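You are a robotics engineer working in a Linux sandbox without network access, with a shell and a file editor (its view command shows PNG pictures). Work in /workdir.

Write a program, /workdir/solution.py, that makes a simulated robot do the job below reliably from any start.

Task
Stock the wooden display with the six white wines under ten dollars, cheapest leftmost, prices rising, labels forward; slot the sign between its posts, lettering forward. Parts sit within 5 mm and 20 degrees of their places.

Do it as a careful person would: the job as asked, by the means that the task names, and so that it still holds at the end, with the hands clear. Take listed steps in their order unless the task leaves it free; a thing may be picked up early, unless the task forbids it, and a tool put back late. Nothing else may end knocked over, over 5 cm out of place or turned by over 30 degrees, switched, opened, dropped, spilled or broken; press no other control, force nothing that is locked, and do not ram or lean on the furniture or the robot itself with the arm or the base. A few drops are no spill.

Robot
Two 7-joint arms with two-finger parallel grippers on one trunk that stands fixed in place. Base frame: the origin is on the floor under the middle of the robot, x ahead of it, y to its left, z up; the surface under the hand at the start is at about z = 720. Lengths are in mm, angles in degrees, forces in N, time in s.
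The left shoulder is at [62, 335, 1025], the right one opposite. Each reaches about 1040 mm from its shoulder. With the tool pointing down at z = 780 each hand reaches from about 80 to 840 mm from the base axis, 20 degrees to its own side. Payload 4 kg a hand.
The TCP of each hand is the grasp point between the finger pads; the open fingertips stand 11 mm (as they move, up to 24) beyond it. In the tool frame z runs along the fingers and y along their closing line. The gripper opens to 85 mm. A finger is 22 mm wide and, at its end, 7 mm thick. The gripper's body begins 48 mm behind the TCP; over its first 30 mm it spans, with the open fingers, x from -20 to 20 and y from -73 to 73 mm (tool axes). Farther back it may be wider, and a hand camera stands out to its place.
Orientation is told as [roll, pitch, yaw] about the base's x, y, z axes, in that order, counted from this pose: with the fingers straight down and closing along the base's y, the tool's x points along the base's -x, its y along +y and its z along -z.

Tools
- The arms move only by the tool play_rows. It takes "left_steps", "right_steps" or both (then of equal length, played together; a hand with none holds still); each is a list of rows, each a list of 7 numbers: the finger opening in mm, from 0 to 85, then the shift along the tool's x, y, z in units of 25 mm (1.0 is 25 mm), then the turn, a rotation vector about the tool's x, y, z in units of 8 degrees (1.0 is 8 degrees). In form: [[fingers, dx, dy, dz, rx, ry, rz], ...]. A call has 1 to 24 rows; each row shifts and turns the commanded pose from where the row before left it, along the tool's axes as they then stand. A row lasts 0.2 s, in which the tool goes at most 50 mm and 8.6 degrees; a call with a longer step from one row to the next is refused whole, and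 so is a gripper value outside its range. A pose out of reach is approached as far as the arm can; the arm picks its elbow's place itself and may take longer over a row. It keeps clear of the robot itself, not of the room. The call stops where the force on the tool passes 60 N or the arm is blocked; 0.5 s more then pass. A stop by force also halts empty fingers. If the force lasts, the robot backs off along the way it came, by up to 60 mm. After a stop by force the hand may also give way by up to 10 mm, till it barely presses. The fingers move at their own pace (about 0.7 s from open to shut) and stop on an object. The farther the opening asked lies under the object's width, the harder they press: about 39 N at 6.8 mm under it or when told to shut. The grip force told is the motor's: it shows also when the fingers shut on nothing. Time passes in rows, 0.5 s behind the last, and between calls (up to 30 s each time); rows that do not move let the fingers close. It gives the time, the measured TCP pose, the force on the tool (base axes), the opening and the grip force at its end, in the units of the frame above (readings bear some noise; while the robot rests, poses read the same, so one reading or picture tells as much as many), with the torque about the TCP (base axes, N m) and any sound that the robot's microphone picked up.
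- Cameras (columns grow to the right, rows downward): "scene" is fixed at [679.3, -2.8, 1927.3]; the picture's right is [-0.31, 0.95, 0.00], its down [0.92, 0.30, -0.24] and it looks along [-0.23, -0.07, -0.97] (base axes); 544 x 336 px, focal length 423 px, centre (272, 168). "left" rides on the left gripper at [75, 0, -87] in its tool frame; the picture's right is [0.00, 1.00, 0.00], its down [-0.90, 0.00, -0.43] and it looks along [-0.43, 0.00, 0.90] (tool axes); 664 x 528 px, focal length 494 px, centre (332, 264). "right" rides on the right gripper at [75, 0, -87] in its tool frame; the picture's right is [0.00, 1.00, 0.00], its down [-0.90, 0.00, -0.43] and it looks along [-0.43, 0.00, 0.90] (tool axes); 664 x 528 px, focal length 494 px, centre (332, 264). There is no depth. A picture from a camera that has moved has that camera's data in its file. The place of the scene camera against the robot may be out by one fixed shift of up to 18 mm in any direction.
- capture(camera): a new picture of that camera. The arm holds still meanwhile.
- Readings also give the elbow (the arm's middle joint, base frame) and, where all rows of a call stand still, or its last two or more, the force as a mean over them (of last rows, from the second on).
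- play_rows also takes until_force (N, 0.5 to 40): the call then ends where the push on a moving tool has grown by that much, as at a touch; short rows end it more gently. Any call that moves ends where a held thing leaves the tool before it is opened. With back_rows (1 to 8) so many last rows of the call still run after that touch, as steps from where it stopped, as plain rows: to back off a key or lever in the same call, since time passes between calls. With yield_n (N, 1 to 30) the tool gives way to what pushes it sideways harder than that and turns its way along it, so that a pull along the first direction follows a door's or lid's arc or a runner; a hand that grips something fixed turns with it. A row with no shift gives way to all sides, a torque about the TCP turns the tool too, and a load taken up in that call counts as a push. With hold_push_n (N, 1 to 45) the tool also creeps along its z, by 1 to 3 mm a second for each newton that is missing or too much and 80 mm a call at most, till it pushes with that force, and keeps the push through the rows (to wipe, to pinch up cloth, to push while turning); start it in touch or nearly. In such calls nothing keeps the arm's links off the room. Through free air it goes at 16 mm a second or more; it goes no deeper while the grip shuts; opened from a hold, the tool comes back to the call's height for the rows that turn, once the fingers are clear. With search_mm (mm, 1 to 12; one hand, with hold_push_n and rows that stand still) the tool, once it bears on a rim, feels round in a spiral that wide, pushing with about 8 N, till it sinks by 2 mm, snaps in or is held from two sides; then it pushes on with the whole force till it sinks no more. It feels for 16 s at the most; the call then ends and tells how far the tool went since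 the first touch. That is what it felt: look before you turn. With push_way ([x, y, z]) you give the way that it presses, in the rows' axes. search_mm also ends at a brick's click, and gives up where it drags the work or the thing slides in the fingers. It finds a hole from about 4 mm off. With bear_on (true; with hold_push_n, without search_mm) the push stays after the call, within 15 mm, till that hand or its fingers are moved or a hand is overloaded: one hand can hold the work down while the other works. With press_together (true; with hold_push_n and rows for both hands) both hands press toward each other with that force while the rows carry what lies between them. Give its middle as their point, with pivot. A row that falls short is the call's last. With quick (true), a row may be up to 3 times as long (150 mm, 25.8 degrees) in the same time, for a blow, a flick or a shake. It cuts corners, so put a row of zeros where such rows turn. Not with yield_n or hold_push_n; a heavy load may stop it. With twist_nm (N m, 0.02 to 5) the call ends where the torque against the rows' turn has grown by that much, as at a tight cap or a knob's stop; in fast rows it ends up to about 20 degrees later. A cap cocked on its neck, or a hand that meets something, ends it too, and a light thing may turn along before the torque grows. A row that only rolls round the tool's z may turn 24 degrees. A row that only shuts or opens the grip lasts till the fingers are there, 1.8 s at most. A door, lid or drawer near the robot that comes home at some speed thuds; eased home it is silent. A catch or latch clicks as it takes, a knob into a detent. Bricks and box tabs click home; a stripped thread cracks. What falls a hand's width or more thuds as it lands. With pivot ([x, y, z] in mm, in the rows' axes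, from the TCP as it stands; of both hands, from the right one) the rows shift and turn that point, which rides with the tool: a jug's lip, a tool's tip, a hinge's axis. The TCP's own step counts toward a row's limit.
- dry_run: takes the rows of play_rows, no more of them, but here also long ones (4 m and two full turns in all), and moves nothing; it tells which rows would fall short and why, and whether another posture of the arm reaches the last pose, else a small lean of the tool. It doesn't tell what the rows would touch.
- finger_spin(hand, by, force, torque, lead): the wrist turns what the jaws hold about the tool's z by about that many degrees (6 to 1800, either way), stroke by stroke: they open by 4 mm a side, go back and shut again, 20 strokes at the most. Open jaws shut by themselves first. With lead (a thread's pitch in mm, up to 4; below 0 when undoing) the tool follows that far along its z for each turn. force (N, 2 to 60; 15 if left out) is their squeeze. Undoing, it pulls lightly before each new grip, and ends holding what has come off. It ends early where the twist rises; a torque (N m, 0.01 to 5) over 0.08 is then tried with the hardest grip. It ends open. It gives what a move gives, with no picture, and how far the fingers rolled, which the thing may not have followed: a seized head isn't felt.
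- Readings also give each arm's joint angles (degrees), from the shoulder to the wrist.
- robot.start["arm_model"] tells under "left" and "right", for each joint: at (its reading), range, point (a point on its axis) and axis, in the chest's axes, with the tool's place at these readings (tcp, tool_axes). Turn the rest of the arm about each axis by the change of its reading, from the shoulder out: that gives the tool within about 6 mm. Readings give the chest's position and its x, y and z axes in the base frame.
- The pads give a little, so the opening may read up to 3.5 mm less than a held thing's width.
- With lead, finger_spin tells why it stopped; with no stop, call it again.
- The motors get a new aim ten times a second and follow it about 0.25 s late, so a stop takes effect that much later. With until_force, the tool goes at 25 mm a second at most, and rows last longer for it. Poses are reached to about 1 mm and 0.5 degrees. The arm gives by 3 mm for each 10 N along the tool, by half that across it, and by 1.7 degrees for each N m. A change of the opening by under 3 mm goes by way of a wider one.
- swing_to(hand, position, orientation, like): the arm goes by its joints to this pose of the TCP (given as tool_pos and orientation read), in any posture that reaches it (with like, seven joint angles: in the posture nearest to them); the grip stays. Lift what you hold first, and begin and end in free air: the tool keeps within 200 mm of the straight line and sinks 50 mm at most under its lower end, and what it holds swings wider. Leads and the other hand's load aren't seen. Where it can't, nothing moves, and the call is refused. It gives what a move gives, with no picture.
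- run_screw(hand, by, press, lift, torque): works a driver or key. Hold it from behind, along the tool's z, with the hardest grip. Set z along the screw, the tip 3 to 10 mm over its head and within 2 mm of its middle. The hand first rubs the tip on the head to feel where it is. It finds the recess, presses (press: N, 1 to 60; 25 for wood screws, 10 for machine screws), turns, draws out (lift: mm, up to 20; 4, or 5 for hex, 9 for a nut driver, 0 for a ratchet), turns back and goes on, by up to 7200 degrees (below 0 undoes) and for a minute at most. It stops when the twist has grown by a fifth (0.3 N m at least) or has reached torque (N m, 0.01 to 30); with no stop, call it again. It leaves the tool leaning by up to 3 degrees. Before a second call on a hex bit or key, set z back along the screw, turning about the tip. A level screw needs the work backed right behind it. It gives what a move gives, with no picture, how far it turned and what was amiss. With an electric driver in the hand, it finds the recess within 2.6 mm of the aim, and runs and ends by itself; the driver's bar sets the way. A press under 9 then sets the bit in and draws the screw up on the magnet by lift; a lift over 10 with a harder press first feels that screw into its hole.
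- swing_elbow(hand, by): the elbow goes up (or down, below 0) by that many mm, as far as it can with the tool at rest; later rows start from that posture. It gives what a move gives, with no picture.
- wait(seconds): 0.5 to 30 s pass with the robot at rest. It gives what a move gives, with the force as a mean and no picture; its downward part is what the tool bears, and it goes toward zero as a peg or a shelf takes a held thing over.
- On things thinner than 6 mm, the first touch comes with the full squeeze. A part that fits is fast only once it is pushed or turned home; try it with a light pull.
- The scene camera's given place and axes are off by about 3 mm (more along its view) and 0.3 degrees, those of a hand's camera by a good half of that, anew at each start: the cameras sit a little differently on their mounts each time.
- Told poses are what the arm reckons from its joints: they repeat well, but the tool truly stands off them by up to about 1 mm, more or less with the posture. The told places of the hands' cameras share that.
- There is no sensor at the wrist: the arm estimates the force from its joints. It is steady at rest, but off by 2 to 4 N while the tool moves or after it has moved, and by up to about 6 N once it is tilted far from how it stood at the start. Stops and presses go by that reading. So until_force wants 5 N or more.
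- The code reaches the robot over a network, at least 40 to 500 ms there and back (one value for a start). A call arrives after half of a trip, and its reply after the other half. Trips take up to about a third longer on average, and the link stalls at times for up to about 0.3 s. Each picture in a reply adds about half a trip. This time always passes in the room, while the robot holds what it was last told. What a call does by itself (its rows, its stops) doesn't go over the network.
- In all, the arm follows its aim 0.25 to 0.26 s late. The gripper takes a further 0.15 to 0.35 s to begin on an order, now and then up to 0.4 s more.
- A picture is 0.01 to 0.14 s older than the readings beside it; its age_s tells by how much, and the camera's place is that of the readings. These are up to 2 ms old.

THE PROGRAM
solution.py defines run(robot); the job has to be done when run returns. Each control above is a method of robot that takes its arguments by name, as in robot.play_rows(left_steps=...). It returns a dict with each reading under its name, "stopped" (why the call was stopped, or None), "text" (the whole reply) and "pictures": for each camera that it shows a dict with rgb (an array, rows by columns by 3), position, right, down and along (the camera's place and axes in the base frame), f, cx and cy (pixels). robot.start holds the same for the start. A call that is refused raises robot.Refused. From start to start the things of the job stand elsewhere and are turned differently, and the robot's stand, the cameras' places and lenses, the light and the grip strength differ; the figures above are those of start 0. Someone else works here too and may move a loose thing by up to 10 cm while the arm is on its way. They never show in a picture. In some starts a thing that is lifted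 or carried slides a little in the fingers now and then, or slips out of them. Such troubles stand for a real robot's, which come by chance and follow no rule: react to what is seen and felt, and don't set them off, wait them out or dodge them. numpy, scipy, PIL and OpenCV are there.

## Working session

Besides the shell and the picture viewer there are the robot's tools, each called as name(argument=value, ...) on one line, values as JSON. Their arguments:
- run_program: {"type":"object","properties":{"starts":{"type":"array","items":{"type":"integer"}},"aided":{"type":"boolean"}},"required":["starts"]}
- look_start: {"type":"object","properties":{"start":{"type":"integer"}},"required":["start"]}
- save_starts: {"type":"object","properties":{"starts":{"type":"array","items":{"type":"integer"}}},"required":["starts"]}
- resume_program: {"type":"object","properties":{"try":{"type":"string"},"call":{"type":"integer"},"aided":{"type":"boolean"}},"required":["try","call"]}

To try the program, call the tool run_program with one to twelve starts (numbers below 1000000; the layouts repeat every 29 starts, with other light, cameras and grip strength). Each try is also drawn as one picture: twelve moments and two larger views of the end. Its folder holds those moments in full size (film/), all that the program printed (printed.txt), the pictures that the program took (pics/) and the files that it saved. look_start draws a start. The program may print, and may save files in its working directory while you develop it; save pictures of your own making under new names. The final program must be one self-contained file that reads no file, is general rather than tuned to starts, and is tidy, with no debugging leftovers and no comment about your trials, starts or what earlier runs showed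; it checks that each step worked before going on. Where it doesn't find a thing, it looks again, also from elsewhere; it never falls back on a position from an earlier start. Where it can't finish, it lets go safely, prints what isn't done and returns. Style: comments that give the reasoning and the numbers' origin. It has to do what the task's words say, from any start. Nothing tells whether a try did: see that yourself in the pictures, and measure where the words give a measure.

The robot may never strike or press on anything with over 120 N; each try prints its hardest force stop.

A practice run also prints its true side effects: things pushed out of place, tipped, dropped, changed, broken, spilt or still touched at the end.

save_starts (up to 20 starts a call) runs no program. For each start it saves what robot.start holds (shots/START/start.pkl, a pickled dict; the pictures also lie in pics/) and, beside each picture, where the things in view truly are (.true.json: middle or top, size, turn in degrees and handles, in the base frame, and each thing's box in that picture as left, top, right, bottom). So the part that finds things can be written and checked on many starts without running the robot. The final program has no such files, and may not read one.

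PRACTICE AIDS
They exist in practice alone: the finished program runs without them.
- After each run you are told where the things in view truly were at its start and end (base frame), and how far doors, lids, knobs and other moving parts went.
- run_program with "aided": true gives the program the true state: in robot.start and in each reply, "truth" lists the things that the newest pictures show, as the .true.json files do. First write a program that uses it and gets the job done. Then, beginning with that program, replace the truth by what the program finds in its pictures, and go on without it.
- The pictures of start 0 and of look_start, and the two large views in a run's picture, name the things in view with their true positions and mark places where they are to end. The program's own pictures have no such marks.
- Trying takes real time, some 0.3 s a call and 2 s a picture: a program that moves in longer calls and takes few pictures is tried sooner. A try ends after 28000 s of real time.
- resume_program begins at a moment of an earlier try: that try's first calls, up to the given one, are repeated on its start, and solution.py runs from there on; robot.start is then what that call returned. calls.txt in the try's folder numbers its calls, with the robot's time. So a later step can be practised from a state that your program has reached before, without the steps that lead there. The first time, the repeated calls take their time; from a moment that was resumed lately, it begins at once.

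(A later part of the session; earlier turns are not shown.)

```bash
cd /workdir && wc -l src/*.py && cat build.sh && cat src/00_doc.py src/10_model.py src/20_arm.py
```

```text
    1 src/00_doc.py
  318 src/10_model.py
  173 src/20_arm.py
  227 src/30_plan.py
   84 src/35_views.py
  109 src/40_see.py
  141 src/42_bottle.py
  188 src/44_survey.py
   71 src/50_sign.py
  142 src/60_eyes.py
  272 src/70_carry.py
  137 src/80_job.py
 1863 total
cat src/*.py > solution.py; [ "$1" = dev ] && cat dev/wrap.py >> solution.py; python -m py_compile solution.py && wc -l solution.py
"""Stocks the wooden display with the six white wines under ten dollars and slots its sign."""
import itertools
from dataclasses import dataclass, field

import cv2
import numpy as np
from scipy import ndimage, optimize, sparse
from scipy.sparse.csgraph import dijkstra
from scipy.spatial import Delaunay
from scipy.spatial.transform import Rotation

# ---------------------------------------------------------------------------------------------
# The things of the job. Sizes (mm) are measured on the things themselves; places never are.
# ---------------------------------------------------------------------------------------------

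TABLE_Z = 720.0
BOTTLE_HEIGHT, BODY_RADIUS, SHOULDER_HEIGHT = 296.0, 37.5, 215.0
BOTTLE_WEIGHT = 12.7                    # N
TAG_REACH = 53.0                        # the tag's lower corners, from the bottle's axis
POCKET_COUNT, POCKET_PITCH, POCKET_RADIUS = 6, 90.0, 40.0
RIM_Z, POCKET_FLOOR_Z = 760.0, 738.0
DISPLAY_BOX = (-60.0, 100.0, 288.0)     # front, back and half length, from the pockets' middle
POST_BACK, POST_SIDE, POST_TOP_Z, SLOT_FLOOR_Z = 75.0, 170.0, 1100.0, 1045.0
WALL_SIDE = 612.0                       # the table ends at a wall, this far left of the display
SIGN_LENGTH, SIGN_HEIGHT, SIGN_THICKNESS, SIGN_STAND_Z = 340.0, 95.0, 6.0, 726.0

UP = np.array([0.0, 0.0, 1.0])
SIDES = ("left", "right")


class Trouble(Exception):
    """A step could not be done; the message says which."""


def norm(vectors):
    return np.linalg.norm(vectors, axis=-1)


def unit(vectors):
    return vectors / np.maximum(norm(vectors), 1e-9)[..., None]


def wrap(degrees):
    return (degrees + 180.0) % 360.0 - 180.0


def level(degrees):
    """Horizontal unit vector(s) with that bearing."""
    angle = np.radians(degrees)
    return np.stack([np.cos(angle), np.sin(angle), np.zeros_like(angle)], -1)


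def bearing(vectors):
    return np.degrees(np.arctan2(vectors[..., 1], vectors[..., 0]))


@dataclass(eq=False)
class Bottle:
    foot: np.ndarray                    # middle of its underside
    facing: float = None                # bearing of its label, and of the tag that hangs over it
    white: bool = None
    price: int = None                   # cents
    tag_tried: bool = False             # since it last moved
    found_at: tuple = None              # foot and facing, if it was moved only to read its tag
    failed_grips: list = field(default_factory=list)    # (arm, pose) that could not be reached

    @property
    def top(self):
        return self.foot + BOTTLE_HEIGHT * UP

    @property
    def in_pocket(self):
        return self.foot[2] > (TABLE_Z + POCKET_FLOOR_Z) / 2

    def cylinders(self):
        """Body, neck and tag as (x, y, radius, top); a tag not yet found may hang on any side."""
        x, y, z = self.foot
        neck = [(x, y, 17, z + BOTTLE_HEIGHT)]
        if self.facing is None:
            return neck + [(x, y, TAG_REACH, z + SHOULDER_HEIGHT)]
        tag = [(*half[:2], 11, z + SHOULDER_HEIGHT) for half in tag_middles(self.foot, self.facing)]
        return neck + [(x, y, BODY_RADIUS, z + SHOULDER_HEIGHT)] + tag

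    def __str__(self):
        price = "" if self.price is None else " for $%.2f" % (self.price / 100)
        return "the bottle%s at (%.0f, %.0f)" % (price, *self.foot[:2])


@dataclass
class Frame:
    """Place of the display or the sign: the first axis runs to its back, the second to its left."""
    origin: np.ndarray
    yaw: float

    def at(self, back, left, height=0.0):
        back, left, height = (np.asarray(a, float)[..., None] for a in (back, left, height))
        return self.origin + back * level(self.yaw) + left * level(self.yaw + 90) + height * UP

    @property
    def axes(self):
        return np.array([level(self.yaw), level(self.yaw + 90), UP]).T

    def local(self, points):
        offsets = points - self.origin
        return offsets @ level(self.yaw), offsets @ level(self.yaw + 90)


def pocket_left(index):
    """How far left of the display's middle a pocket lies; 0 is the leftmost, seen from the front."""
    return ((POCKET_COUNT - 1) / 2 - index) * POCKET_PITCH


# ---------------------------------------------------------------------------------------------
# Arm and hand. A pose is (x, y, z, heading, tilt, bank): the fingers lean from straight down
# toward the heading by the tilt, with the camera on their upper side, and the bank rolls all that
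# about the heading. With no bank the fingers close along a level line, as an upright neck wants.
# ---------------------------------------------------------------------------------------------

UPPER_ARM, FOREARM, HAND = 420.8, 314.3, 309.5      # link lengths, from the robot's arm model
ARM_WEIGHTS = np.array([19.6, 19.6, 9.8])           # N: such an arm, lumped at elbow, wrist, hand
SHOULDER_TORQUE = 34.9                  # N m; with these weights the shoulder stalls at 35.4
CAMERA_IN_TOOL = np.array([75.0, 0.0, -87.0])
CAMERA_SQUINT = 25.6                    # degrees between the camera's view and the fingers
FINGERS_DOWN = np.diag([-1.0, 1.0, -1.0])           # tool axes at the orientation [0, 0, 0]
OPEN, NECK_OPENING, NECK_WIDTH = 85.0, 62.0, 30.0   # 62 leaves 16 mm on each side of a neck


def make_pose(position, heading, tilt, bank=0.0):
    position = np.asarray(position, float)
    return np.stack(np.broadcast_arrays(*np.moveaxis(position, -1, 0), heading, tilt, bank), -1)


def tool_axes(poses):
    """The tool's x, y and z as the columns of a matrix, for each pose."""
    tilt, bank = np.radians(poses[..., 4:5]), np.radians(poses[..., 5:6])
    ahead, left = level(poses[..., 3]), level(poses[..., 3] + 90)
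    up = UP * np.cos(bank) - left * np.sin(bank)
    x = ahead * np.cos(tilt) + up * np.sin(tilt)
    z = ahead * np.sin(tilt) - up * np.cos(tilt)
    return np.stack([x, np.cross(z, x), z], -1)


def pose_from_axes(position, axes):
    closing = axes[:, 1]
    ahead = level(bearing(closing) + 90)
    up = np.cross(closing, ahead)
    tilt = np.degrees(np.arctan2(axes[:, 2] @ ahead, -axes[:, 2] @ up))
    return make_pose(position, bearing(ahead), tilt, -np.degrees(np.arcsin(closing[2])))


def shifted(poses, by):
    return poses + np.concatenate([by, np.zeros_like(by)], -1)


def backed_off(poses, distance):
    return shifted(poses, -distance * tool_axes(poses)[..., 2])


def camera_pose(eye, heading, slant):
    """Pose with the camera at eye, looking toward the heading, slant degrees off straight down."""
    pose = make_pose(eye, heading, slant + CAMERA_SQUINT)
    return shifted(pose, -tool_axes(pose) @ CAMERA_IN_TOOL)


def densify(waypoints, step, turn):
    """Poses along the waypoints, at most step mm and turn degrees apart, with both ends."""
    waypoints = np.asarray(waypoints, float)
    moves = np.diff(waypoints, axis=0)
    lengths = np.maximum(norm(moves[:, :3]) / step, norm(moves[:, 3:]) / turn)
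    along = np.concatenate([[0.0], np.cumsum(lengths + 1e-6)])
    wanted = np.linspace(0.0, along[-1], int(np.ceil(along[-1])) + 1)
    return np.stack([np.interp(wanted, along, column) for column in waypoints.T], -1)


def turn_between(start, end, axis):
    return np.degrees(np.arctan2(np.sum(np.cross(start, end) * axis, -1), np.sum(start * end, -1)))


def posture(shoulder, poses, load=0.0):
    """Elbow, wrist and ease of the arm with its elbow up, which is the posture that it is kept in.

    The ease is the room, in degrees, to the nearest limit. The limits lie 4 to 15 degrees inside
    the joints' ranges, and keep off the straight arm, the straight wrist and the spot over the
    shoulder, where joints would have to spin. Spare torque counts 4 degrees for each N m.
    """
    axes = tool_axes(poses)
    wrist = poses[..., :3] - HAND * axes[..., 2]
    span = wrist - shoulder
    distance, outward = norm(span), norm(span[..., :2])
    cosine = (UPPER_ARM ** 2 + distance ** 2 - FOREARM ** 2) / (2 * UPPER_ARM * distance)
    rise = (np.arctan2(span[..., 2], outward) + np.arccos(np.clip(cosine, -1, 1)))[..., None]
    upper = level(bearing(span)) * np.cos(rise) + UP * np.sin(rise)
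    elbow = shoulder + UPPER_ARM * upper
    fore = unit(wrist - elbow)
    hinge = unit(np.cross(fore, axes[..., 2]))
    elbow_bend = np.degrees(np.arccos(np.clip(np.sum(upper * fore, -1), -1, 1)))
    wrist_bend = turn_between(fore, axes[..., 2], hinge)
    forearm_roll = turn_between(level(bearing(span) + 90), hinge, fore)
    hand_roll = turn_between(hinge, -axes[..., 1], axes[..., 2])
    weights = zip((elbow, wrist, poses[..., :3]), ARM_WEIGHTS + [0, 0, load])
    torque = sum(weight * np.sum((place - shoulder) * level(bearing(span)), -1) / 1000
                 for place, weight in weights)
    ease = np.min([elbow_bend - 14, 138 - elbow_bend, wrist_bend - 10, 113 - wrist_bend,
                   125 - abs(forearm_roll), 160 - abs(hand_roll), 100 - abs(bearing(span)),
                   (outward - 110) / 3, 4 * (SHOULDER_TORQUE - torque)], 0)
    return elbow, wrist, ease


def hand_balls(opening):
    """Balls (x, y, z, radius in the tool frame) that cover fingers, body, camera and wrist."""
    half = opening / 2
    pairs = [(0, half + 5, 14, 13), (0, half + 8, -6, 14), (0, half + 18, -28, 18),
             (0, 36 + half / 2, -48, 19), (0, 36 + half / 2, -70, 19), (0, 16, -68, 22),
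             (58, 24, -146, 24)]
    middle = [(0, 0, -115, 42), (0, 0, -160, 44), (0, 0, -205, 44), (0, 0, -255, 50),
              (0, 0, -HAND, 56), (81, 0, -97, 24), (-42, 0, -89, 19), (-42, 0, -110, 19)]
    return np.array(pairs + [(x, -y, z, r) for x, y, z, r in pairs] + middle, float)


def arm_balls(shoulder, poses, opening, load=0.0):
    """Centres (pose, ball, 3) and radii of the balls that cover hand and forearm; and the ease.

    The balls grow toward the elbow, which strays by up to 70 mm between two corrections.
    """
    elbow, wrist, ease = posture(shoulder, poses, load)
    balls = hand_balls(opening)
    hand = poses[..., None, :3] + balls[:, :3] @ np.swapaxes(tool_axes(poses), -1, -2)
    shares = np.array([0.25, 0.5, 0.75, 1.0])[:, None]
    fore = wrist[..., None, :] + shares * (elbow - wrist)[..., None, :]
    return np.concatenate([hand, fore], -2), np.r_[balls[:, 3], 55, 70, 90, 125], ease


def tag_middles(feet, facing):
    """The two halves of a tag, seen from above: 44 mm out from the axis, 11 mm to each side."""
    return np.stack([feet + 44 * level(facing) + side * level(facing + 90) for side in (-11, 11)], -2)


class Obstacles:
    """What hand and load must miss: upright cylinders (x, y, radius, top), the wall, balls."""

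    def __init__(self, cylinders, wall, balls=None):
        self.cylinders = np.reshape(cylinders, (-1, 4))
        self.wall, self.balls = wall, balls

    def room(self, centres, radii):
        """The least clearance of each set of balls."""
        lowest = (centres[..., 2] - radii).min(initial=1e4)
        x, y, radius, top = self.cylinders[self.cylinders[:, 3] > lowest - 60].T
        aside = np.hypot(centres[..., 0:1] - x, centres[..., 1:2] - y) - radius
        above = centres[..., 2:3] - top
        gap = np.where(above > 0, np.hypot(np.maximum(aside, 0), above), aside)
        gap = np.minimum(gap.min(-1, initial=1e3), self.wall - centres[..., 1])
        gap = np.minimum(gap, centres[..., 2] - TABLE_Z)
        if self.balls is not None:
            apart = norm(centres[..., None, :] - self.balls[0]) - self.balls[1]
            gap = np.minimum(gap, apart.min(-1))
        return (gap - radii).min(-1)

    def room_beside(self, points, radius):
        """Clearance, seen from above, of discs at these points from all that is taller."""
        x, y, own_radius, top = self.cylinders.T
        aside = np.hypot(points[..., 0:1] - x, points[..., 1:2] - y) - own_radius
        aside = np.where(top + 10 > points[..., 2:3], aside, 1e3)
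        return np.minimum(aside.min(-1, initial=1e3), self.wall - points[..., 1]) - radius


class World:
    """What is known of the table."""

    def __init__(self):
        self.bottles, self.display, self.sign = [], None, None
        self.table = None               # hull of the places where things were seen to stand
        self.in_doubt = True            # then anything may stand anywhere, up to the posts' tops

    @property
    def middle(self):
        return 0.0 if self.display is None else self.display.origin[1]

    @property
    def wall(self):
        """Its y. Until the display is found, as near as leaves room for the robot's trunk."""
        return 520.0 if self.display is None else self.middle + WALL_SIDE

    def pocket(self, index):
        return self.display.at(0, pocket_left(index), POCKET_FLOOR_Z)

    def off_display(self, points):
        """Distance from the display's outline, seen from above; 0 over it."""
        back, left = self.display.local(points)
        front_edge, back_edge, half = DISPLAY_BOX
        return np.hypot(back - np.clip(back, front_edge, back_edge), np.maximum(abs(left) - half, 0))

    def off_sign(self, points):
        back, left = self.sign.local(points)
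        return np.hypot(back, np.maximum(abs(left) - SIGN_LENGTH / 2, 0))

    def over_table(self, points):
        return self.table.find_simplex(points[..., :2]) >= 0

    def note_table(self):
        """The table is convex, so it lies under the hull of all that stands on it."""
        front_edge, back_edge, half = DISPLAY_BOX
        corners = self.display.at([front_edge, back_edge] * 2, [half, half, -half, -half])
        self.table = Delaunay(np.array([b.foot for b in self.bottles] + list(corners))[:, :2])

    def obstacles(self, without=None, more=(), balls=None):
        cylinders = [*more] + [part for bottle in self.bottles if bottle is not without
                               for part in bottle.cylinders()]
        if self.in_doubt:
            cylinders.append((0, 0, 5000, POST_TOP_Z))
        if self.sign is not None and self.sign is not without:
            top = self.sign.origin[2] + SIGN_HEIGHT
            ends = SIGN_LENGTH / 2 - 5
            cylinders += [(*p[:2], 9, top) for p in self.sign.at(0, np.linspace(-ends, ends, 16))]
        if self.display is not None:
            cylinders += [(*p[:2], 18, POST_TOP_Z)
                          for p in self.display.at(POST_BACK, [POST_SIDE, -POST_SIDE])]
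        return Obstacles(cylinders, self.wall, balls)



# ---------------------------------------------------------------------------------------------
# Moving an arm
# ---------------------------------------------------------------------------------------------

ROWS_PER_CALL = 24
FREE_PACE, CARRY_PACE = (45.0, 8.0), (20.0, 6.0)    # mm and degrees a row
LIFT_PACE, FINE_PACE = (10.0, 3.0), (5.0, 1.5)
APPROACH = 75.0                         # along the fingers; their tips then clear a cap by 18 mm
TOUCH = 7.0                             # N; the force reading wanders by up to 4 N in motion
MAST = (-60, 0, 55, 3000)               # x, y, radius and top of the pole on the robot's trunk
ELBOW_UP = [0, -10, 0, 90, 0, 70, 0]    # joint angles with all four roll joints mid-range
ELBOW_RADIUS = 60.0


class Arm:
    """One arm: turns poses into rows, keeps its elbow up and finds free ways."""

    def __init__(self, robot, side, world):
        self.robot, self.side, self.world = robot, side, world
        self.outward = 1 if side == "left" else -1
        self.shoulder = (np.array(robot.start["chest position"])
                         + robot.start["arm_model"][side]["point"][1])
        self.other = None
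        self.opening = OPEN
        self.reply = robot.start

    def reading(self, name):
        return np.array(self.reply["%s_%s" % (self.side, name)], float)

    @property
    def pose(self):
        """As measured. Every call starts from it, so that errors don't add up."""
        turn = Rotation.from_euler("xyz", self.reading("orientation"), degrees=True)
        return pose_from_axes(self.reading("tool_pos"), turn.as_matrix() @ FINGERS_DOWN)

    def home(self):
        """Well over the bottles and posts, clear of the wall and of the other arm's work."""
        return make_pose([450.0, 0.8 * self.world.middle + self.outward * 400.0, 1250.0], 0.0, 25.0)

    def obstacles(self, without=None, other_at=None):
        """All that stands in this arm's way: the things, the robot's fixed parts, the other arm.

        The robot keeps its own distance from itself, so its parts count 25 mm thicker.
        """
        other_at = self.other.pose if other_at is None else other_at
        centres, radii, _ = arm_balls(self.other.shoulder, other_at, OPEN)
        fixed = [MAST, (*self.shoulder[:2], 72, 1200), (*self.other.shoulder[:2], 90, 1500)]
        return self.world.obstacles(without, fixed, (centres, radii + 25))

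    def margins(self, poses, obstacles, opening, load=0.0):
        """Clearance (mm) and ease (degrees) at each pose."""
        centres, radii, ease = arm_balls(self.shoulder, poses, opening, load)
        room = np.full(ease.shape, -9.0)
        room[ease > -9] = obstacles.room(centres[ease > -9], radii)
        return room, ease

    def play(self, poses, **options):
        """One call of rows from the measured pose through these poses."""
        poses = np.vstack([self.pose, poses])
        axes = tool_axes(poses)
        shifts = np.einsum("nij,ni->nj", axes[:-1], np.diff(poses[:, :3], axis=0)) / 25
        turns = Rotation.from_matrix(np.swapaxes(axes[:-1], 1, 2) @ axes[1:]).as_rotvec(degrees=True)
        rows = np.column_stack([np.full(len(shifts), self.opening), shifts, turns / 8])
        self.reply = self.robot.play_rows(**{self.side + "_steps": rows.tolist()}, **options)
        if not self.reply["stopped"] and norm(self.pose[:3] - poses[-1, :3]) > 8:
            return "the hand fell short of its aim"
        return self.reply["stopped"]

    def follow(self, waypoints, pace, **options):
        """Goes along the waypoints. Returns why it stopped early, or None.

        The arm lets its elbow wander sideways, by up to half of the wrist's travel. So a call goes
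        no farther than leaves the elbow off the wall, and a strayed elbow is raised again.
        """
        waypoints = np.array(waypoints, float)
        while len(waypoints):
            waypoints[:, 3] += 360 * round((self.pose[3] - waypoints[0, 3]) / 360)
            poses = densify(np.vstack([self.pose, waypoints]), *pace)
            travel = np.cumsum(norm(np.diff(posture(self.shoulder, poses)[1], axis=0)))
            elbow_room = self.world.wall - ELBOW_RADIUS - self.reading("elbow")[1]
            count = np.clip(np.searchsorted(travel, min(1.3 * elbow_room, 250)), 1, ROWS_PER_CALL)
            stopped = self.play(poses[1:count + 1], **options)
            if stopped:
                return stopped
            waypoints = poses[count + 1:]
            strayed = norm(self.reading("elbow") - posture(self.shoulder, self.pose)[0])
            if strayed > 70 and pace in (FREE_PACE, CARRY_PACE):
                self.reply = self.robot.swing_elbow(hand=self.side, by=150)
                if not len(waypoints):          # the swing leaves the tool a little off
                    return self.play(poses[-1:])
        return None

    def set_fingers(self, opening):
        self.opening = opening
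        self.play([self.pose, self.pose])

    def rest(self):
        """Lets a load that has shifted settle, for a steady reading of force and fingers."""
        self.reply = self.robot.wait(seconds=1.5)

    def let_go(self, opening):
        self.set_fingers(opening)
        self.follow([backed_off(self.pose, APPROACH)], CARRY_PACE)

    def rise(self):
        """Straight up to where a swing, which may sink by 50 mm, passes over everything."""
        self.follow([shifted(self.pose, max(1230 - self.pose[2], 0) * UP)], FREE_PACE)

    def swing_home(self):
        """From high up, by the joints, into the posture that posture() describes."""
        pose = self.home()
        orientation = Rotation.from_matrix(tool_axes(pose) @ FINGERS_DOWN).as_euler("xyz", True)
        self.reply = self.robot.swing_to(hand=self.side, position=pose[:3].tolist(),
                                         orientation=orientation.tolist(), like=ELBOW_UP)

    def way_to(self, goal, opening):
        """Waypoints to the goal, or None: straight, else by one or two points in the air."""
        obstacles, start = self.obstacles(), self.pose
        ends = np.array([start, goal])
        end_room, end_ease = self.margins(ends, obstacles, opening)

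        def is_free(way):
            poses = densify(way, 12.0, 4.0)
            if posture(self.shoulder, poses)[2].min() < min(end_ease.min(), 0) - 1:
                return False
            # Near an end the hand may be as close to things as it is there; farther on, 25 mm off.
            from_ends = norm(poses[:, None, :3] - ends[:, :3])
            needed = np.minimum((np.maximum(end_room, -5) - 3 + 0.1 * from_ends).min(1), 25)
            return (self.margins(poses, obstacles, opening)[0] >= needed).all()

        ways, chance = [], np.random.default_rng(0)
        for turn in (wrap(goal[3] - start[3]) + np.array([0, 360, -360])):
            if abs(turn) > 330:
                continue
            end = np.r_[goal[:3], start[3] + turn, goal[4:]]
            ways.append([start, end])
            for count in range(150):
                rise = [0, 0, chance.uniform(0, 250), 0, 0, 0]
                scatter = np.array([1, 1, 0.5, 0.3, 0.2, 0]) * count * chance.normal(size=(2, 6))
                ways.append([start, start + rise + scatter[0] / 2, end + rise + scatter[1] / 2, end])
                ways.append([start, (start + end) / 2 + rise + scatter[0], end])
        ways.sort(key=lambda way: norm(np.diff(way, axis=0) * [1, 1, 1, 3, 3, 3]).sum())
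        return next((way for way in ways if is_free(way)), None)

    def travel(self, goal, opening):
        way = self.way_to(goal, max(opening, self.opening))
        if way is None:
            return False
        self.opening = opening
        stopped = self.follow(way, FREE_PACE)
        if stopped:
            raise Trouble("the %s arm didn't get through: %s" % (self.side, stopped))
        return True

    @property
    def wound(self):
        """While the upper arm stands upright, joints 1 and 3 wind up against each other."""
        return abs(self.reading("joint angles")[2]) > 60

    def park(self):
        there = norm(self.pose[:3] - self.home()[:3]) < 10 or self.travel(self.home(), self.opening)
        if not there:
            self.rise()
        if self.wound or not there:
            self.swing_home()

    def go(self, goal, opening=OPEN):
        """Takes the empty hand to the goal. False if no free way is found."""
        if self.wound:
            self.park()
        return self.travel(goal, opening)
```

```bash
cd /workdir && cat src/30_plan.py src/35_views.py src/40_see.py
```

```text
# ---------------------------------------------------------------------------------------------
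# Planning a bottle's move
# ---------------------------------------------------------------------------------------------

GRIP_HEIGHT = BOTTLE_HEIGHT - 33.0      # the pads lie just under the lip, the palm 15 mm over it
GRIP_TILTS = (0.0, 15.0, 30.0, 45.0, 60.0)
HEADING_STEP = 5.0
HEADINGS = np.arange(-180.0, 180.0, HEADING_STEP)

# A bottle is carried just over whatever lies below it. It still clears that after sliding a
# little, and if it slips further it lands softly, with its lip still between the fingers.
CARRY_LOW, CARRY_HIGH = TABLE_Z + 25.0, RIM_Z + 18.0


def carry_height(world, feet):
    """High from 85 mm off the display or the sign's stand: a radius, and as much again to climb."""
    near = np.minimum(world.off_display(feet), world.off_sign(feet)) < 85
    return np.where(near, CARRY_HIGH, CARRY_LOW)


@dataclass
class Move:
    """One grip of a bottle: the tool's poses from lifting it to holding it over its goal."""
    arm: Arm
    grip: np.ndarray
    carry: np.ndarray
    goal: np.ndarray
    facing: float
    cost: float


class Ways:
    """Cheapest ways from one cell to all the others, over a grid of tolls."""

    def __init__(self, toll, start):
        self.shape = toll.shape
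        index = np.pad(np.arange(toll.size).reshape(toll.shape), 2, constant_values=-1)
        tolls, links = np.append(toll, np.inf), []
        for step in ((0, 1), (1, 0), (1, 1), (1, -1), (1, 2), (2, 1), (1, -2), (2, -1)):
            here, there = index.ravel(), np.roll(index, step, (0, 1)).ravel()
            price = (tolls[here] + tolls[there]) / 2 * np.hypot(*step)
            links.append(np.array([price, here, there])[:, np.isfinite(price)])
        price, here, there = np.hstack(links)
        graph = sparse.csr_matrix((price, (here.astype(int), there.astype(int))), (toll.size,) * 2)
        costs, self.before = dijkstra(graph, False, np.ravel_multi_index(start, self.shape), True)
        self.costs = costs.reshape(self.shape)

    def cells_to(self, goal):
        cells = [np.ravel_multi_index(goal, self.shape)]
        while self.before[cells[-1]] >= 0:
            cells.append(self.before[cells[-1]])
        return np.unravel_index(cells[::-1], self.shape)


def rounded(way, passes):
    """The way with its corners rounded and its ends kept."""
    way = np.array(way, float)
    for _ in range(passes):
        way[1:-1] = (way[:-2] + way[1:-1] + way[2:]) / 3
    return way


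class FloorMap:
    """Cheapest ways for a bottle that is carried low, among the other things, from one place."""

    CELL = 7.5                          # divides the pockets' pitch: a lane's middle is on the grid

    def __init__(self, world, obstacles, start):
        self.world, self.start = world, start
        self.backs, self.lefts = self.CELL * np.arange(-48, 56), self.CELL * np.arange(-84, 85)
        self.points = world.display.at(self.backs[:, None], self.lefts[None, :], TABLE_Z)
        room = obstacles.room_beside(self.points, BODY_RADIUS)
        # Narrow places cost more, which centres the way in them. So do the display and the table's
        # surroundings, where a bottle that slipped might land on an edge.
        unsafe = (world.off_display(self.points) < 40) | ~world.over_table(self.points)
        toll = 1 + (25 / np.maximum(room, 1)) ** 2 + 2.0 * unsafe
        toll[room < 2] = np.inf
        toll[self.cell(start)] = min(toll[self.cell(start)], 1e3)
        self.ways = Ways(toll * self.CELL, self.cell(start))

    def cell(self, point):
        back, left = self.world.display.local(point)
        return np.argmin(abs(self.backs - back)), np.argmin(abs(self.lefts - left))

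    def cost(self, point):
        return self.ways.costs[self.cell(point)]

    def way(self, goal):
        """Feet about 10 mm apart from the start to the goal."""
        feet = np.vstack([self.start, self.points[self.ways.cells_to(self.cell(goal))][1:-1], goal])
        feet = densify(make_pose(feet * [1, 1, 0], 0, 0), 10.0, 1.0)[:, :3]
        feet[:, 2] = carry_height(self.world, feet)
        return rounded(feet, 3)


class Mover:
    """Plans moves of one bottle among the others as they now stand."""

    def __init__(self, world, arms, bottle, least_room=5.0, least_ease=0.0):
        self.world, self.arms, self.bottle = world, arms, bottle
        self.least_room, self.least_ease = least_room, least_ease
        self.things = world.obstacles(without=bottle)
        self.obstacles = {arm: arm.obstacles(bottle, arm.other.home()) for arm in arms}
        self.maps, self.ratings = {}, {}

    def floor_map(self, foot):
        if tuple(foot) not in self.maps:
            self.maps[tuple(foot)] = FloorMap(self.world, self.things, foot)
        return self.maps[tuple(foot)]

    def penalty(self, room, ease):
        """Infinite where it can't be done; nothing from 25 mm of room and 12 degrees of ease on."""
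        penalty = 12 * np.maximum(25 - room, 0) + 8 * np.maximum(12 - ease, 0)
        return np.where((room >= self.least_room) & (ease >= self.least_ease), penalty, np.inf)

    def rating(self, arm, foot, tilt):
        """For each heading, the penalty of coming to, gripping and lifting a bottle at that foot."""
        key = (arm, tuple(foot), tilt)
        if key not in self.ratings:
            grips = make_pose(foot + GRIP_HEIGHT * UP, HEADINGS, tilt)
            poses = np.array([grips, backed_off(grips, APPROACH / 2), backed_off(grips, APPROACH),
                              shifted(grips, (carry_height(self.world, foot) - foot[2]) * UP)])
            room, ease = arm.margins(poses, self.obstacles[arm], NECK_OPENING, BOTTLE_WEIGHT)
            self.ratings[key] = self.penalty(room.min(0), ease.min(0))
            for failed_arm, failed in self.bottle.failed_grips:
                alike = norm((grips - failed)[:, [0, 1, 4]]) + abs(wrap(HEADINGS - failed[3])) < 25
                self.ratings[key] += 500 * alike * (failed_arm is arm)
        return self.ratings[key]

    def grips(self, start, goal, turn):
        """(penalty, arm, tilt, heading) of the grips that work at both ends, the best first."""
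        found = []
        for arm, tilt in itertools.product(self.arms, GRIP_TILTS):
            at_goal = np.roll(self.rating(arm, goal, tilt), -round(turn / HEADING_STEP))
            both = self.rating(arm, start, tilt) + at_goal
            both += 0.3 * (abs(HEADINGS) + abs(wrap(HEADINGS + turn))) + 0.5 * tilt
            found += [(both[k], arm, tilt, HEADINGS[k])
                      for k in np.argsort(both)[:12:3] if np.isfinite(both[k])]
        return sorted(found, key=lambda grip: grip[0])

    def plan(self, start, facing, goal, new_facing):
        """The best Move that does it in one grip, or None.

        The floor map gives the bottle's way. Where along it the hand turns is a second search,
        over the steps of that way and the turn made so far, up to a full turn either way.
        """
        least_turn = wrap(new_facing - facing)
        grips = self.grips(start, goal, least_turn)
        if not grips or not np.isfinite(self.floor_map(start).cost(goal)):
            return None
        feet = self.floor_map(start).way(goal)
        count = len(HEADINGS)
        turns = np.arange(-count, count + 1)
        tags = tag_middles(feet[:, None] + 125 * UP, facing + turns * HEADING_STEP)
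        tag_penalty = self.penalty(self.things.room_beside(tags, 11).min(-1) + 3, 90)
        hand_penalty, best = {}, None
        for grip_penalty, arm, tilt, heading in grips:
            if best is not None and grip_penalty >= best.cost:
                break
            if (arm, tilt) not in hand_penalty:
                poses = make_pose(feet[:, None] + GRIP_HEIGHT * UP, HEADINGS, tilt)
                hand_penalty[arm, tilt] = self.penalty(
                    *arm.margins(poses, self.obstacles[arm], NECK_WIDTH, BOTTLE_WEIGHT))
            columns = (np.searchsorted(HEADINGS, heading) + turns) % count
            penalty = np.maximum(hand_penalty[arm, tilt][:, columns], tag_penalty)
            ways = Ways(1 + penalty / 20, (0, count))
            ends = np.flatnonzero(turns % count == round(least_turn / HEADING_STEP) % count)
            end = ends[np.argmin(ways.costs[-1, ends])]
            if not np.isfinite(ways.costs[-1, end]):
                continue
            steps, columns = ways.cells_to((len(feet) - 1, end))
            cost = grip_penalty + penalty[steps, columns].max() + 0.2 * HEADING_STEP * abs(turns[end])
            if best is None or cost < best.cost:
                headings = heading + turns[columns] * HEADING_STEP
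                headings += np.linspace(0, wrap(heading + least_turn - headings[-1]), len(steps))
                carry = rounded(make_pose(feet[steps] + GRIP_HEIGHT * UP, headings, tilt), 2)
                grip = make_pose(start + GRIP_HEIGHT * UP, heading, tilt)
                best = Move(arm, grip, carry, goal, wrap(new_facing), float(cost))
        if best is not None:
            best.cost += self.floor_map(start).cost(goal)
        return best

    def plan_from_here(self, goal, new_facing):
        return self.plan(self.bottle.foot, self.bottle.facing, goal, new_facing)

    def rest_spots(self):
        """Free places on the table where the bottle could be stood, with its own place first."""
        spots = self.floor_map(self.bottle.foot).points[3::6, 2::6].reshape(-1, 3)
        free = ((self.things.room_beside(spots, TAG_REACH) > 15)
                & (self.world.off_display(spots) > BODY_RADIUS + 18)
                & (self.world.off_sign(spots) > BODY_RADIUS + 45) & self.world.over_table(spots))
        return ([] if self.bottle.in_pocket else [self.bottle.foot]) + list(spots[free])

    def plan_by_rest_spot(self, goal, new_facing):
        """The first of two grips: to a spot and a turn from which one more grip does the rest."""
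        here, there = self.floor_map(self.bottle.foot), self.floor_map(goal)
        options = []
        for spot in self.rest_spots():
            turned = []
            for facing in new_facing + np.arange(-180, 180, 30):
                first = self.grips(self.bottle.foot, spot, wrap(facing - self.bottle.facing))
                second = self.grips(spot, goal, wrap(new_facing - facing)) if first else []
                if second:
                    cost = first[0][0] + second[0][0] + here.cost(spot) + there.cost(spot)
                    turned.append((cost, spot, facing))
            options += sorted(turned, key=lambda option: option[0])[:3]
        for _, spot, facing in sorted(options, key=lambda option: option[0]):
            move = self.plan_from_here(spot, facing)
            if move is not None and self.plan(spot, facing, goal, new_facing) is not None:
                return move
        return None

    def plan_to_show_tag(self):
        """A turn, on the spot or elsewhere, after which a camera can see the tag well."""
        here, options = self.floor_map(self.bottle.foot), []
        for spot, turn in itertools.product(self.rest_spots(), np.arange(-180, 180, 30)):
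            grips = self.grips(self.bottle.foot, spot, turn)
            if grips and (turn or here.cost(spot)):
                options.append((grips[0][0] + here.cost(spot), spot, self.bottle.facing + turn))
        for _, spot, facing in sorted(options, key=lambda option: option[0])[:60]:
            views = tag_views(self.world, self.arms, self.bottle, spot, facing)
            move = self.plan_from_here(spot, facing) if views and views[0][0] > 1 else None
            if move is not None:
                return move
        return None


# ---------------------------------------------------------------------------------------------
# Where to look from
# ---------------------------------------------------------------------------------------------

# Views of the whole table for either arm: the camera's x, its distance outward from the display's
# middle, its height, its heading (outward) and its slant. They overlap widely, and the headings
# differ, so that the cameras' mounting errors can be told from the things' places.
SURVEY = [(470, 130, 1390, -20, 5), (320, 60, 1490, -45, 10), (520, 150, 1370, -75, 8),
          (590, 240, 1490, 5, 20), (570, 360, 1490, 10, 10), (370, 450, 1490, 15, 10),
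          (380, 430, 1410, -15, 0), (380, 270, 1480, 0, 5)]
TAG_MIDDLE = (43.5, 158.0)              # the price: out from the bottle's axis, and over its foot
TAG_LEAN = 8.5                          # degrees that a tag leans back against the shoulder
FOCAL = 490.0                           # pixels, about, for either hand's camera


def tag_frame(foot, facing):
    """Middle of the price on a tag, with the tag's right, its up and its normal."""
    lean = np.radians(TAG_LEAN)
    out, right = level(facing), level(facing + 90)
    normal = out * np.cos(lean) + UP * np.sin(lean)
    return foot + TAG_MIDDLE[0] * out + TAG_MIDDLE[1] * UP, right, np.cross(normal, right), normal


def in_sight(obstacles, eyes, points):
    """Whether nothing stands between each eye and its point."""
    eyes, points = np.broadcast_arrays(eyes, points)
    steps = np.arange(8.0, 330.0, 12.0)[:, None]
    steps = np.minimum(steps, norm(eyes - points)[..., None, None])
    along = points[..., None, :] + steps * unit(eyes - points)[..., None, :]
    return obstacles.room(along, 0.0) > 0


def random_views(point, nearest, farthest):
    """Poses, with their cameras' places, that have the point in the picture's upper part, which
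    the fingers leave free."""
    low, high = [-180, -10, 5, -0.5, nearest], [180, 95, CAMERA_SQUINT, 0.5, farthest]
    heading, tilt, squint, aside, distance = np.random.default_rng(0).uniform(low, high, (40000, 5)).T
    poses = make_pose(point, heading, tilt)
    sight = unit(np.stack([-np.tan(np.radians(squint)), aside, np.ones_like(aside)], -1))
    eyes = point - distance[:, None] * np.einsum("nij,nj->ni", tool_axes(poses), sight)
    poses[:, :3] = eyes - tool_axes(poses) @ CAMERA_IN_TOOL
    return poses, eyes


def ranked_views(arm, poses, sharpness, obstacles):
    """(worth, arm, pose) of the free ones: sharp, roomy, easy and near home is best."""
    room, ease = np.min([arm.margins(poses, each, OPEN) for each in obstacles], axis=0)
    worth = (np.minimum(sharpness, 1.5) + np.minimum(room, 60) / 150 + np.minimum(ease, 20) / 100
             - norm(poses[:, :4] - arm.home()[:4]) / 2000)
    return [(worth[k], arm, poses[k]) for k in np.argsort(-worth) if room[k] > 25 and ease[k] > 3]


def tag_views(world, arms, bottle, foot, facing):
    """Views of the tag of a bottle so stood, the best first. Prices read from 0.45 pixels a mm."""
    middle, right, up, normal = tag_frame(foot, facing)
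    poses, eyes = random_views(middle, 170, 450)
    sharpness = FOCAL * (unit(eyes - middle) @ normal) / np.maximum(norm(eyes - middle), 220)
    things = world.obstacles(without=bottle)
    found = []
    for arm in arms:
        good = np.flatnonzero((sharpness > 0.5) & (posture(arm.shoulder, poses)[2] > 3))
        for end in (-17, 17):
            good = good[in_sight(things, eyes[good], middle + end * right - 8 * up)]
        obstacles = arm.obstacles(bottle, arm.other.home())
        obstacles.cylinders = np.vstack([obstacles.cylinders, Bottle(foot).cylinders()])
        found += ranked_views(arm, poses[good], sharpness[good], [obstacles])
    return sorted(found, key=lambda view: -view[0])


def slot_views(arm, other_at):
    """Views of the sign from its front, all the way down, clear of the other arm at these poses."""
    display = arm.world.display
    corners = display.at(POST_BACK, [-175, 175] * 2, np.repeat([SLOT_FLOOR_Z + 30, POST_TOP_Z + 110], 2))
    middle = corners.mean(0)
    poses, eyes = random_views(middle, 300, 650)
    x, y, z = np.moveaxis((corners - eyes[:, None]) @ tool_axes(poses), -1, 0)
    squint = np.degrees(np.arctan2(-x, z))
    framed = ((squint > 0) & (squint < 32) & (abs(y) < 0.6 * np.hypot(x, z))).all(-1)
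    sharpness = FOCAL * (unit(middle - eyes) @ level(display.yaw)) / norm(middle - eyes)
    good = framed & (sharpness > 0.3) & (posture(arm.shoulder, poses)[2] > 3)
    obstacles = [arm.obstacles(other_at=pose) for pose in other_at]
    return ranked_views(arm, poses[good], np.minimum(sharpness[good], 0.9), obstacles)


# ---------------------------------------------------------------------------------------------
# Pictures
# ---------------------------------------------------------------------------------------------

DISC_RADIUS = 9.25                      # every cap has a gold or black disc of this size on top
CAP_Z = TABLE_Z + BOTTLE_HEIGHT


class Picture:
    """A picture with its camera. The mount's correction is shared by all of a camera's pictures."""

    def __init__(self, data, mount, opening):
        self.rgb = np.asarray(data["rgb"], np.uint8)
        self.log = np.log(self.rgb + np.float32(20))
        self.brightness = np.median(self.rgb[..., 1]) + 1.0
        self.told_eye = np.array(data["position"], float)
        self.told_axes = np.array([data["right"], data["down"], data["along"]], float).T
        self.focal, self.centre = data["f"], np.array([data["cx"], data["cy"]]) - 0.5
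        self.mount, self.opening = mount, opening

    @property
    def eye(self):
        return self.told_eye + self.told_axes @ self.mount[:3]

    @property
    def axes(self):
        return self.told_axes @ Rotation.from_rotvec(self.mount[3:6], degrees=True).as_matrix()

    def pixels(self, points):
        local = (points - self.eye) @ self.axes
        return self.centre + self.focal * local[..., :2] / np.maximum(local[..., 2:], 1.0)

    def on_level(self, pixels, height):
        """Where the rays of these pixels meet a level plane (far off, if they don't)."""
        rays = (pixels - self.centre) / self.focal @ self.axes[:, :2].T + self.axes[:, 2]
        return self.eye + rays * (height - self.eye[2]) / np.minimum(rays[..., 2:], -0.05)

    def shows(self, points, margin=2):
        return self.has(self.pixels(points), margin)

    def has(self, pixels, margin=2):
        """Inside the picture and off the fingers, which fill its lower corners."""
        u, v = np.moveaxis(pixels, -1, 0)
        rows, columns = self.rgb.shape[:2]
        inside = (u > margin) & (u < columns - 1 - margin) & (v > margin) & (v < rows - 1 - margin)
        return inside & ((v < 325 - margin) | (abs(u - self.centre[0]) < 1.9 * self.opening - margin))

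    def tones(self, points):
        """Logarithms of the colours at these points: their differences are the same in any light."""
        return sample(self.log, self.pixels(points))

    def colours(self, points):
        return sample(self.rgb, self.pixels(points)).astype(np.float32)


def sample(image, pixels):
    flat = np.resize(np.float32(pixels), (pixels.size // 2048 + 1, 1024, 2))    # OpenCV's row limit
    values = cv2.remap(image, flat, None, cv2.INTER_LINEAR, borderMode=cv2.BORDER_REPLICATE)
    return values.reshape(-1, 3)[:pixels.size // 2].reshape(*pixels.shape[:-1], 3)


def find_circles(picture, height, radius, least):
    """(centre, score) of level circles of that radius at that height, the clearest first.

    The picture is redrawn as seen from straight above. The score is how well the colour edges
    run along the circle, whichever side is the brighter: 1 if they do all round.
    """
    rows, columns = picture.rgb.shape[:2]
    corners = picture.on_level(np.array([[0, 0], [columns, 0], [0, rows], [columns, rows]]), height)
    cell = radius / 10
    low = np.maximum(corners.min(0), picture.eye - 900)
    high = np.minimum(corners.max(0), picture.eye + 900)
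    x, y = np.meshgrid(np.arange(low[0], high[0], cell), np.arange(low[1], high[1], cell))
    points = np.dstack([x, y, np.full_like(x, height)])
    tones = cv2.GaussianBlur(picture.tones(points), None, 0.7)
    tones -= 0.5 * tones.mean(-1, keepdims=True)        # glints and shadows count half
    slope = np.gradient(tones, axis=1) + 1j * np.gradient(tones, axis=0)
    doubled = (slope ** 2).sum(-1) / ((abs(slope) ** 2).sum(-1) + 0.02 ** 2) * picture.shows(points)
    offsets = np.arange(-11, 12) + 1j * np.arange(-11, 12)[:, None]
    weights = np.maximum(1 - abs(abs(offsets) - 10), 0)
    kernel = weights * np.exp(2j * np.angle(offsets)) / weights.sum()
    score = sum(cv2.filter2D(np.float32(part(doubled)), -1, np.float32(part(kernel)))
                for part in (np.real, np.imag))
    peaks = (score == ndimage.maximum_filter(score, 15)) & (score > least)
    return sorted(zip(points[peaks], score[peaks]), key=lambda found: -found[1])


def fit_circle(picture, centre, radius):
    """Fits a level circle to the edges near it: its centre, its radius, the share of it found."""
    spokes = level(np.arange(0.0, 360.0, 6.0))
    reach = np.linspace(0.75, 1.25, 41)
    for _ in range(2):
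        points = centre + radius * reach[:, None, None] * spokes
        tones = picture.tones(points)
        tones -= 0.5 * tones.mean(-1, keepdims=True)
        steepness = norm(ndimage.gaussian_filter1d(tones, 2, axis=0, order=1))
        steepness *= np.exp(-((reach[:, None] - 1) / 0.25) ** 2)
        weights = np.maximum(steepness / (steepness.max(0) + 1e-9) - 0.8, 0) + 1e-9
        found = radius * (reach @ weights) / weights.sum(0)
        terms = np.column_stack([spokes[:, :2], np.ones(len(spokes))])
        shown = picture.shows(points[20])
        fit = np.array([0, 0, radius])
        for tolerance in (0.2, 0.1, 0.05, 0.04, 0.03):
            trust = shown / (1 + ((found - terms @ fit) / (tolerance * radius)) ** 2)
            fit = np.linalg.lstsq(terms * trust[:, None], found * trust, rcond=None)[0]
        centre = centre + [*fit[:2], 0]
    return centre, fit[2], np.mean(shown & (abs(found - terms @ fit) < 0.05 * radius))
```

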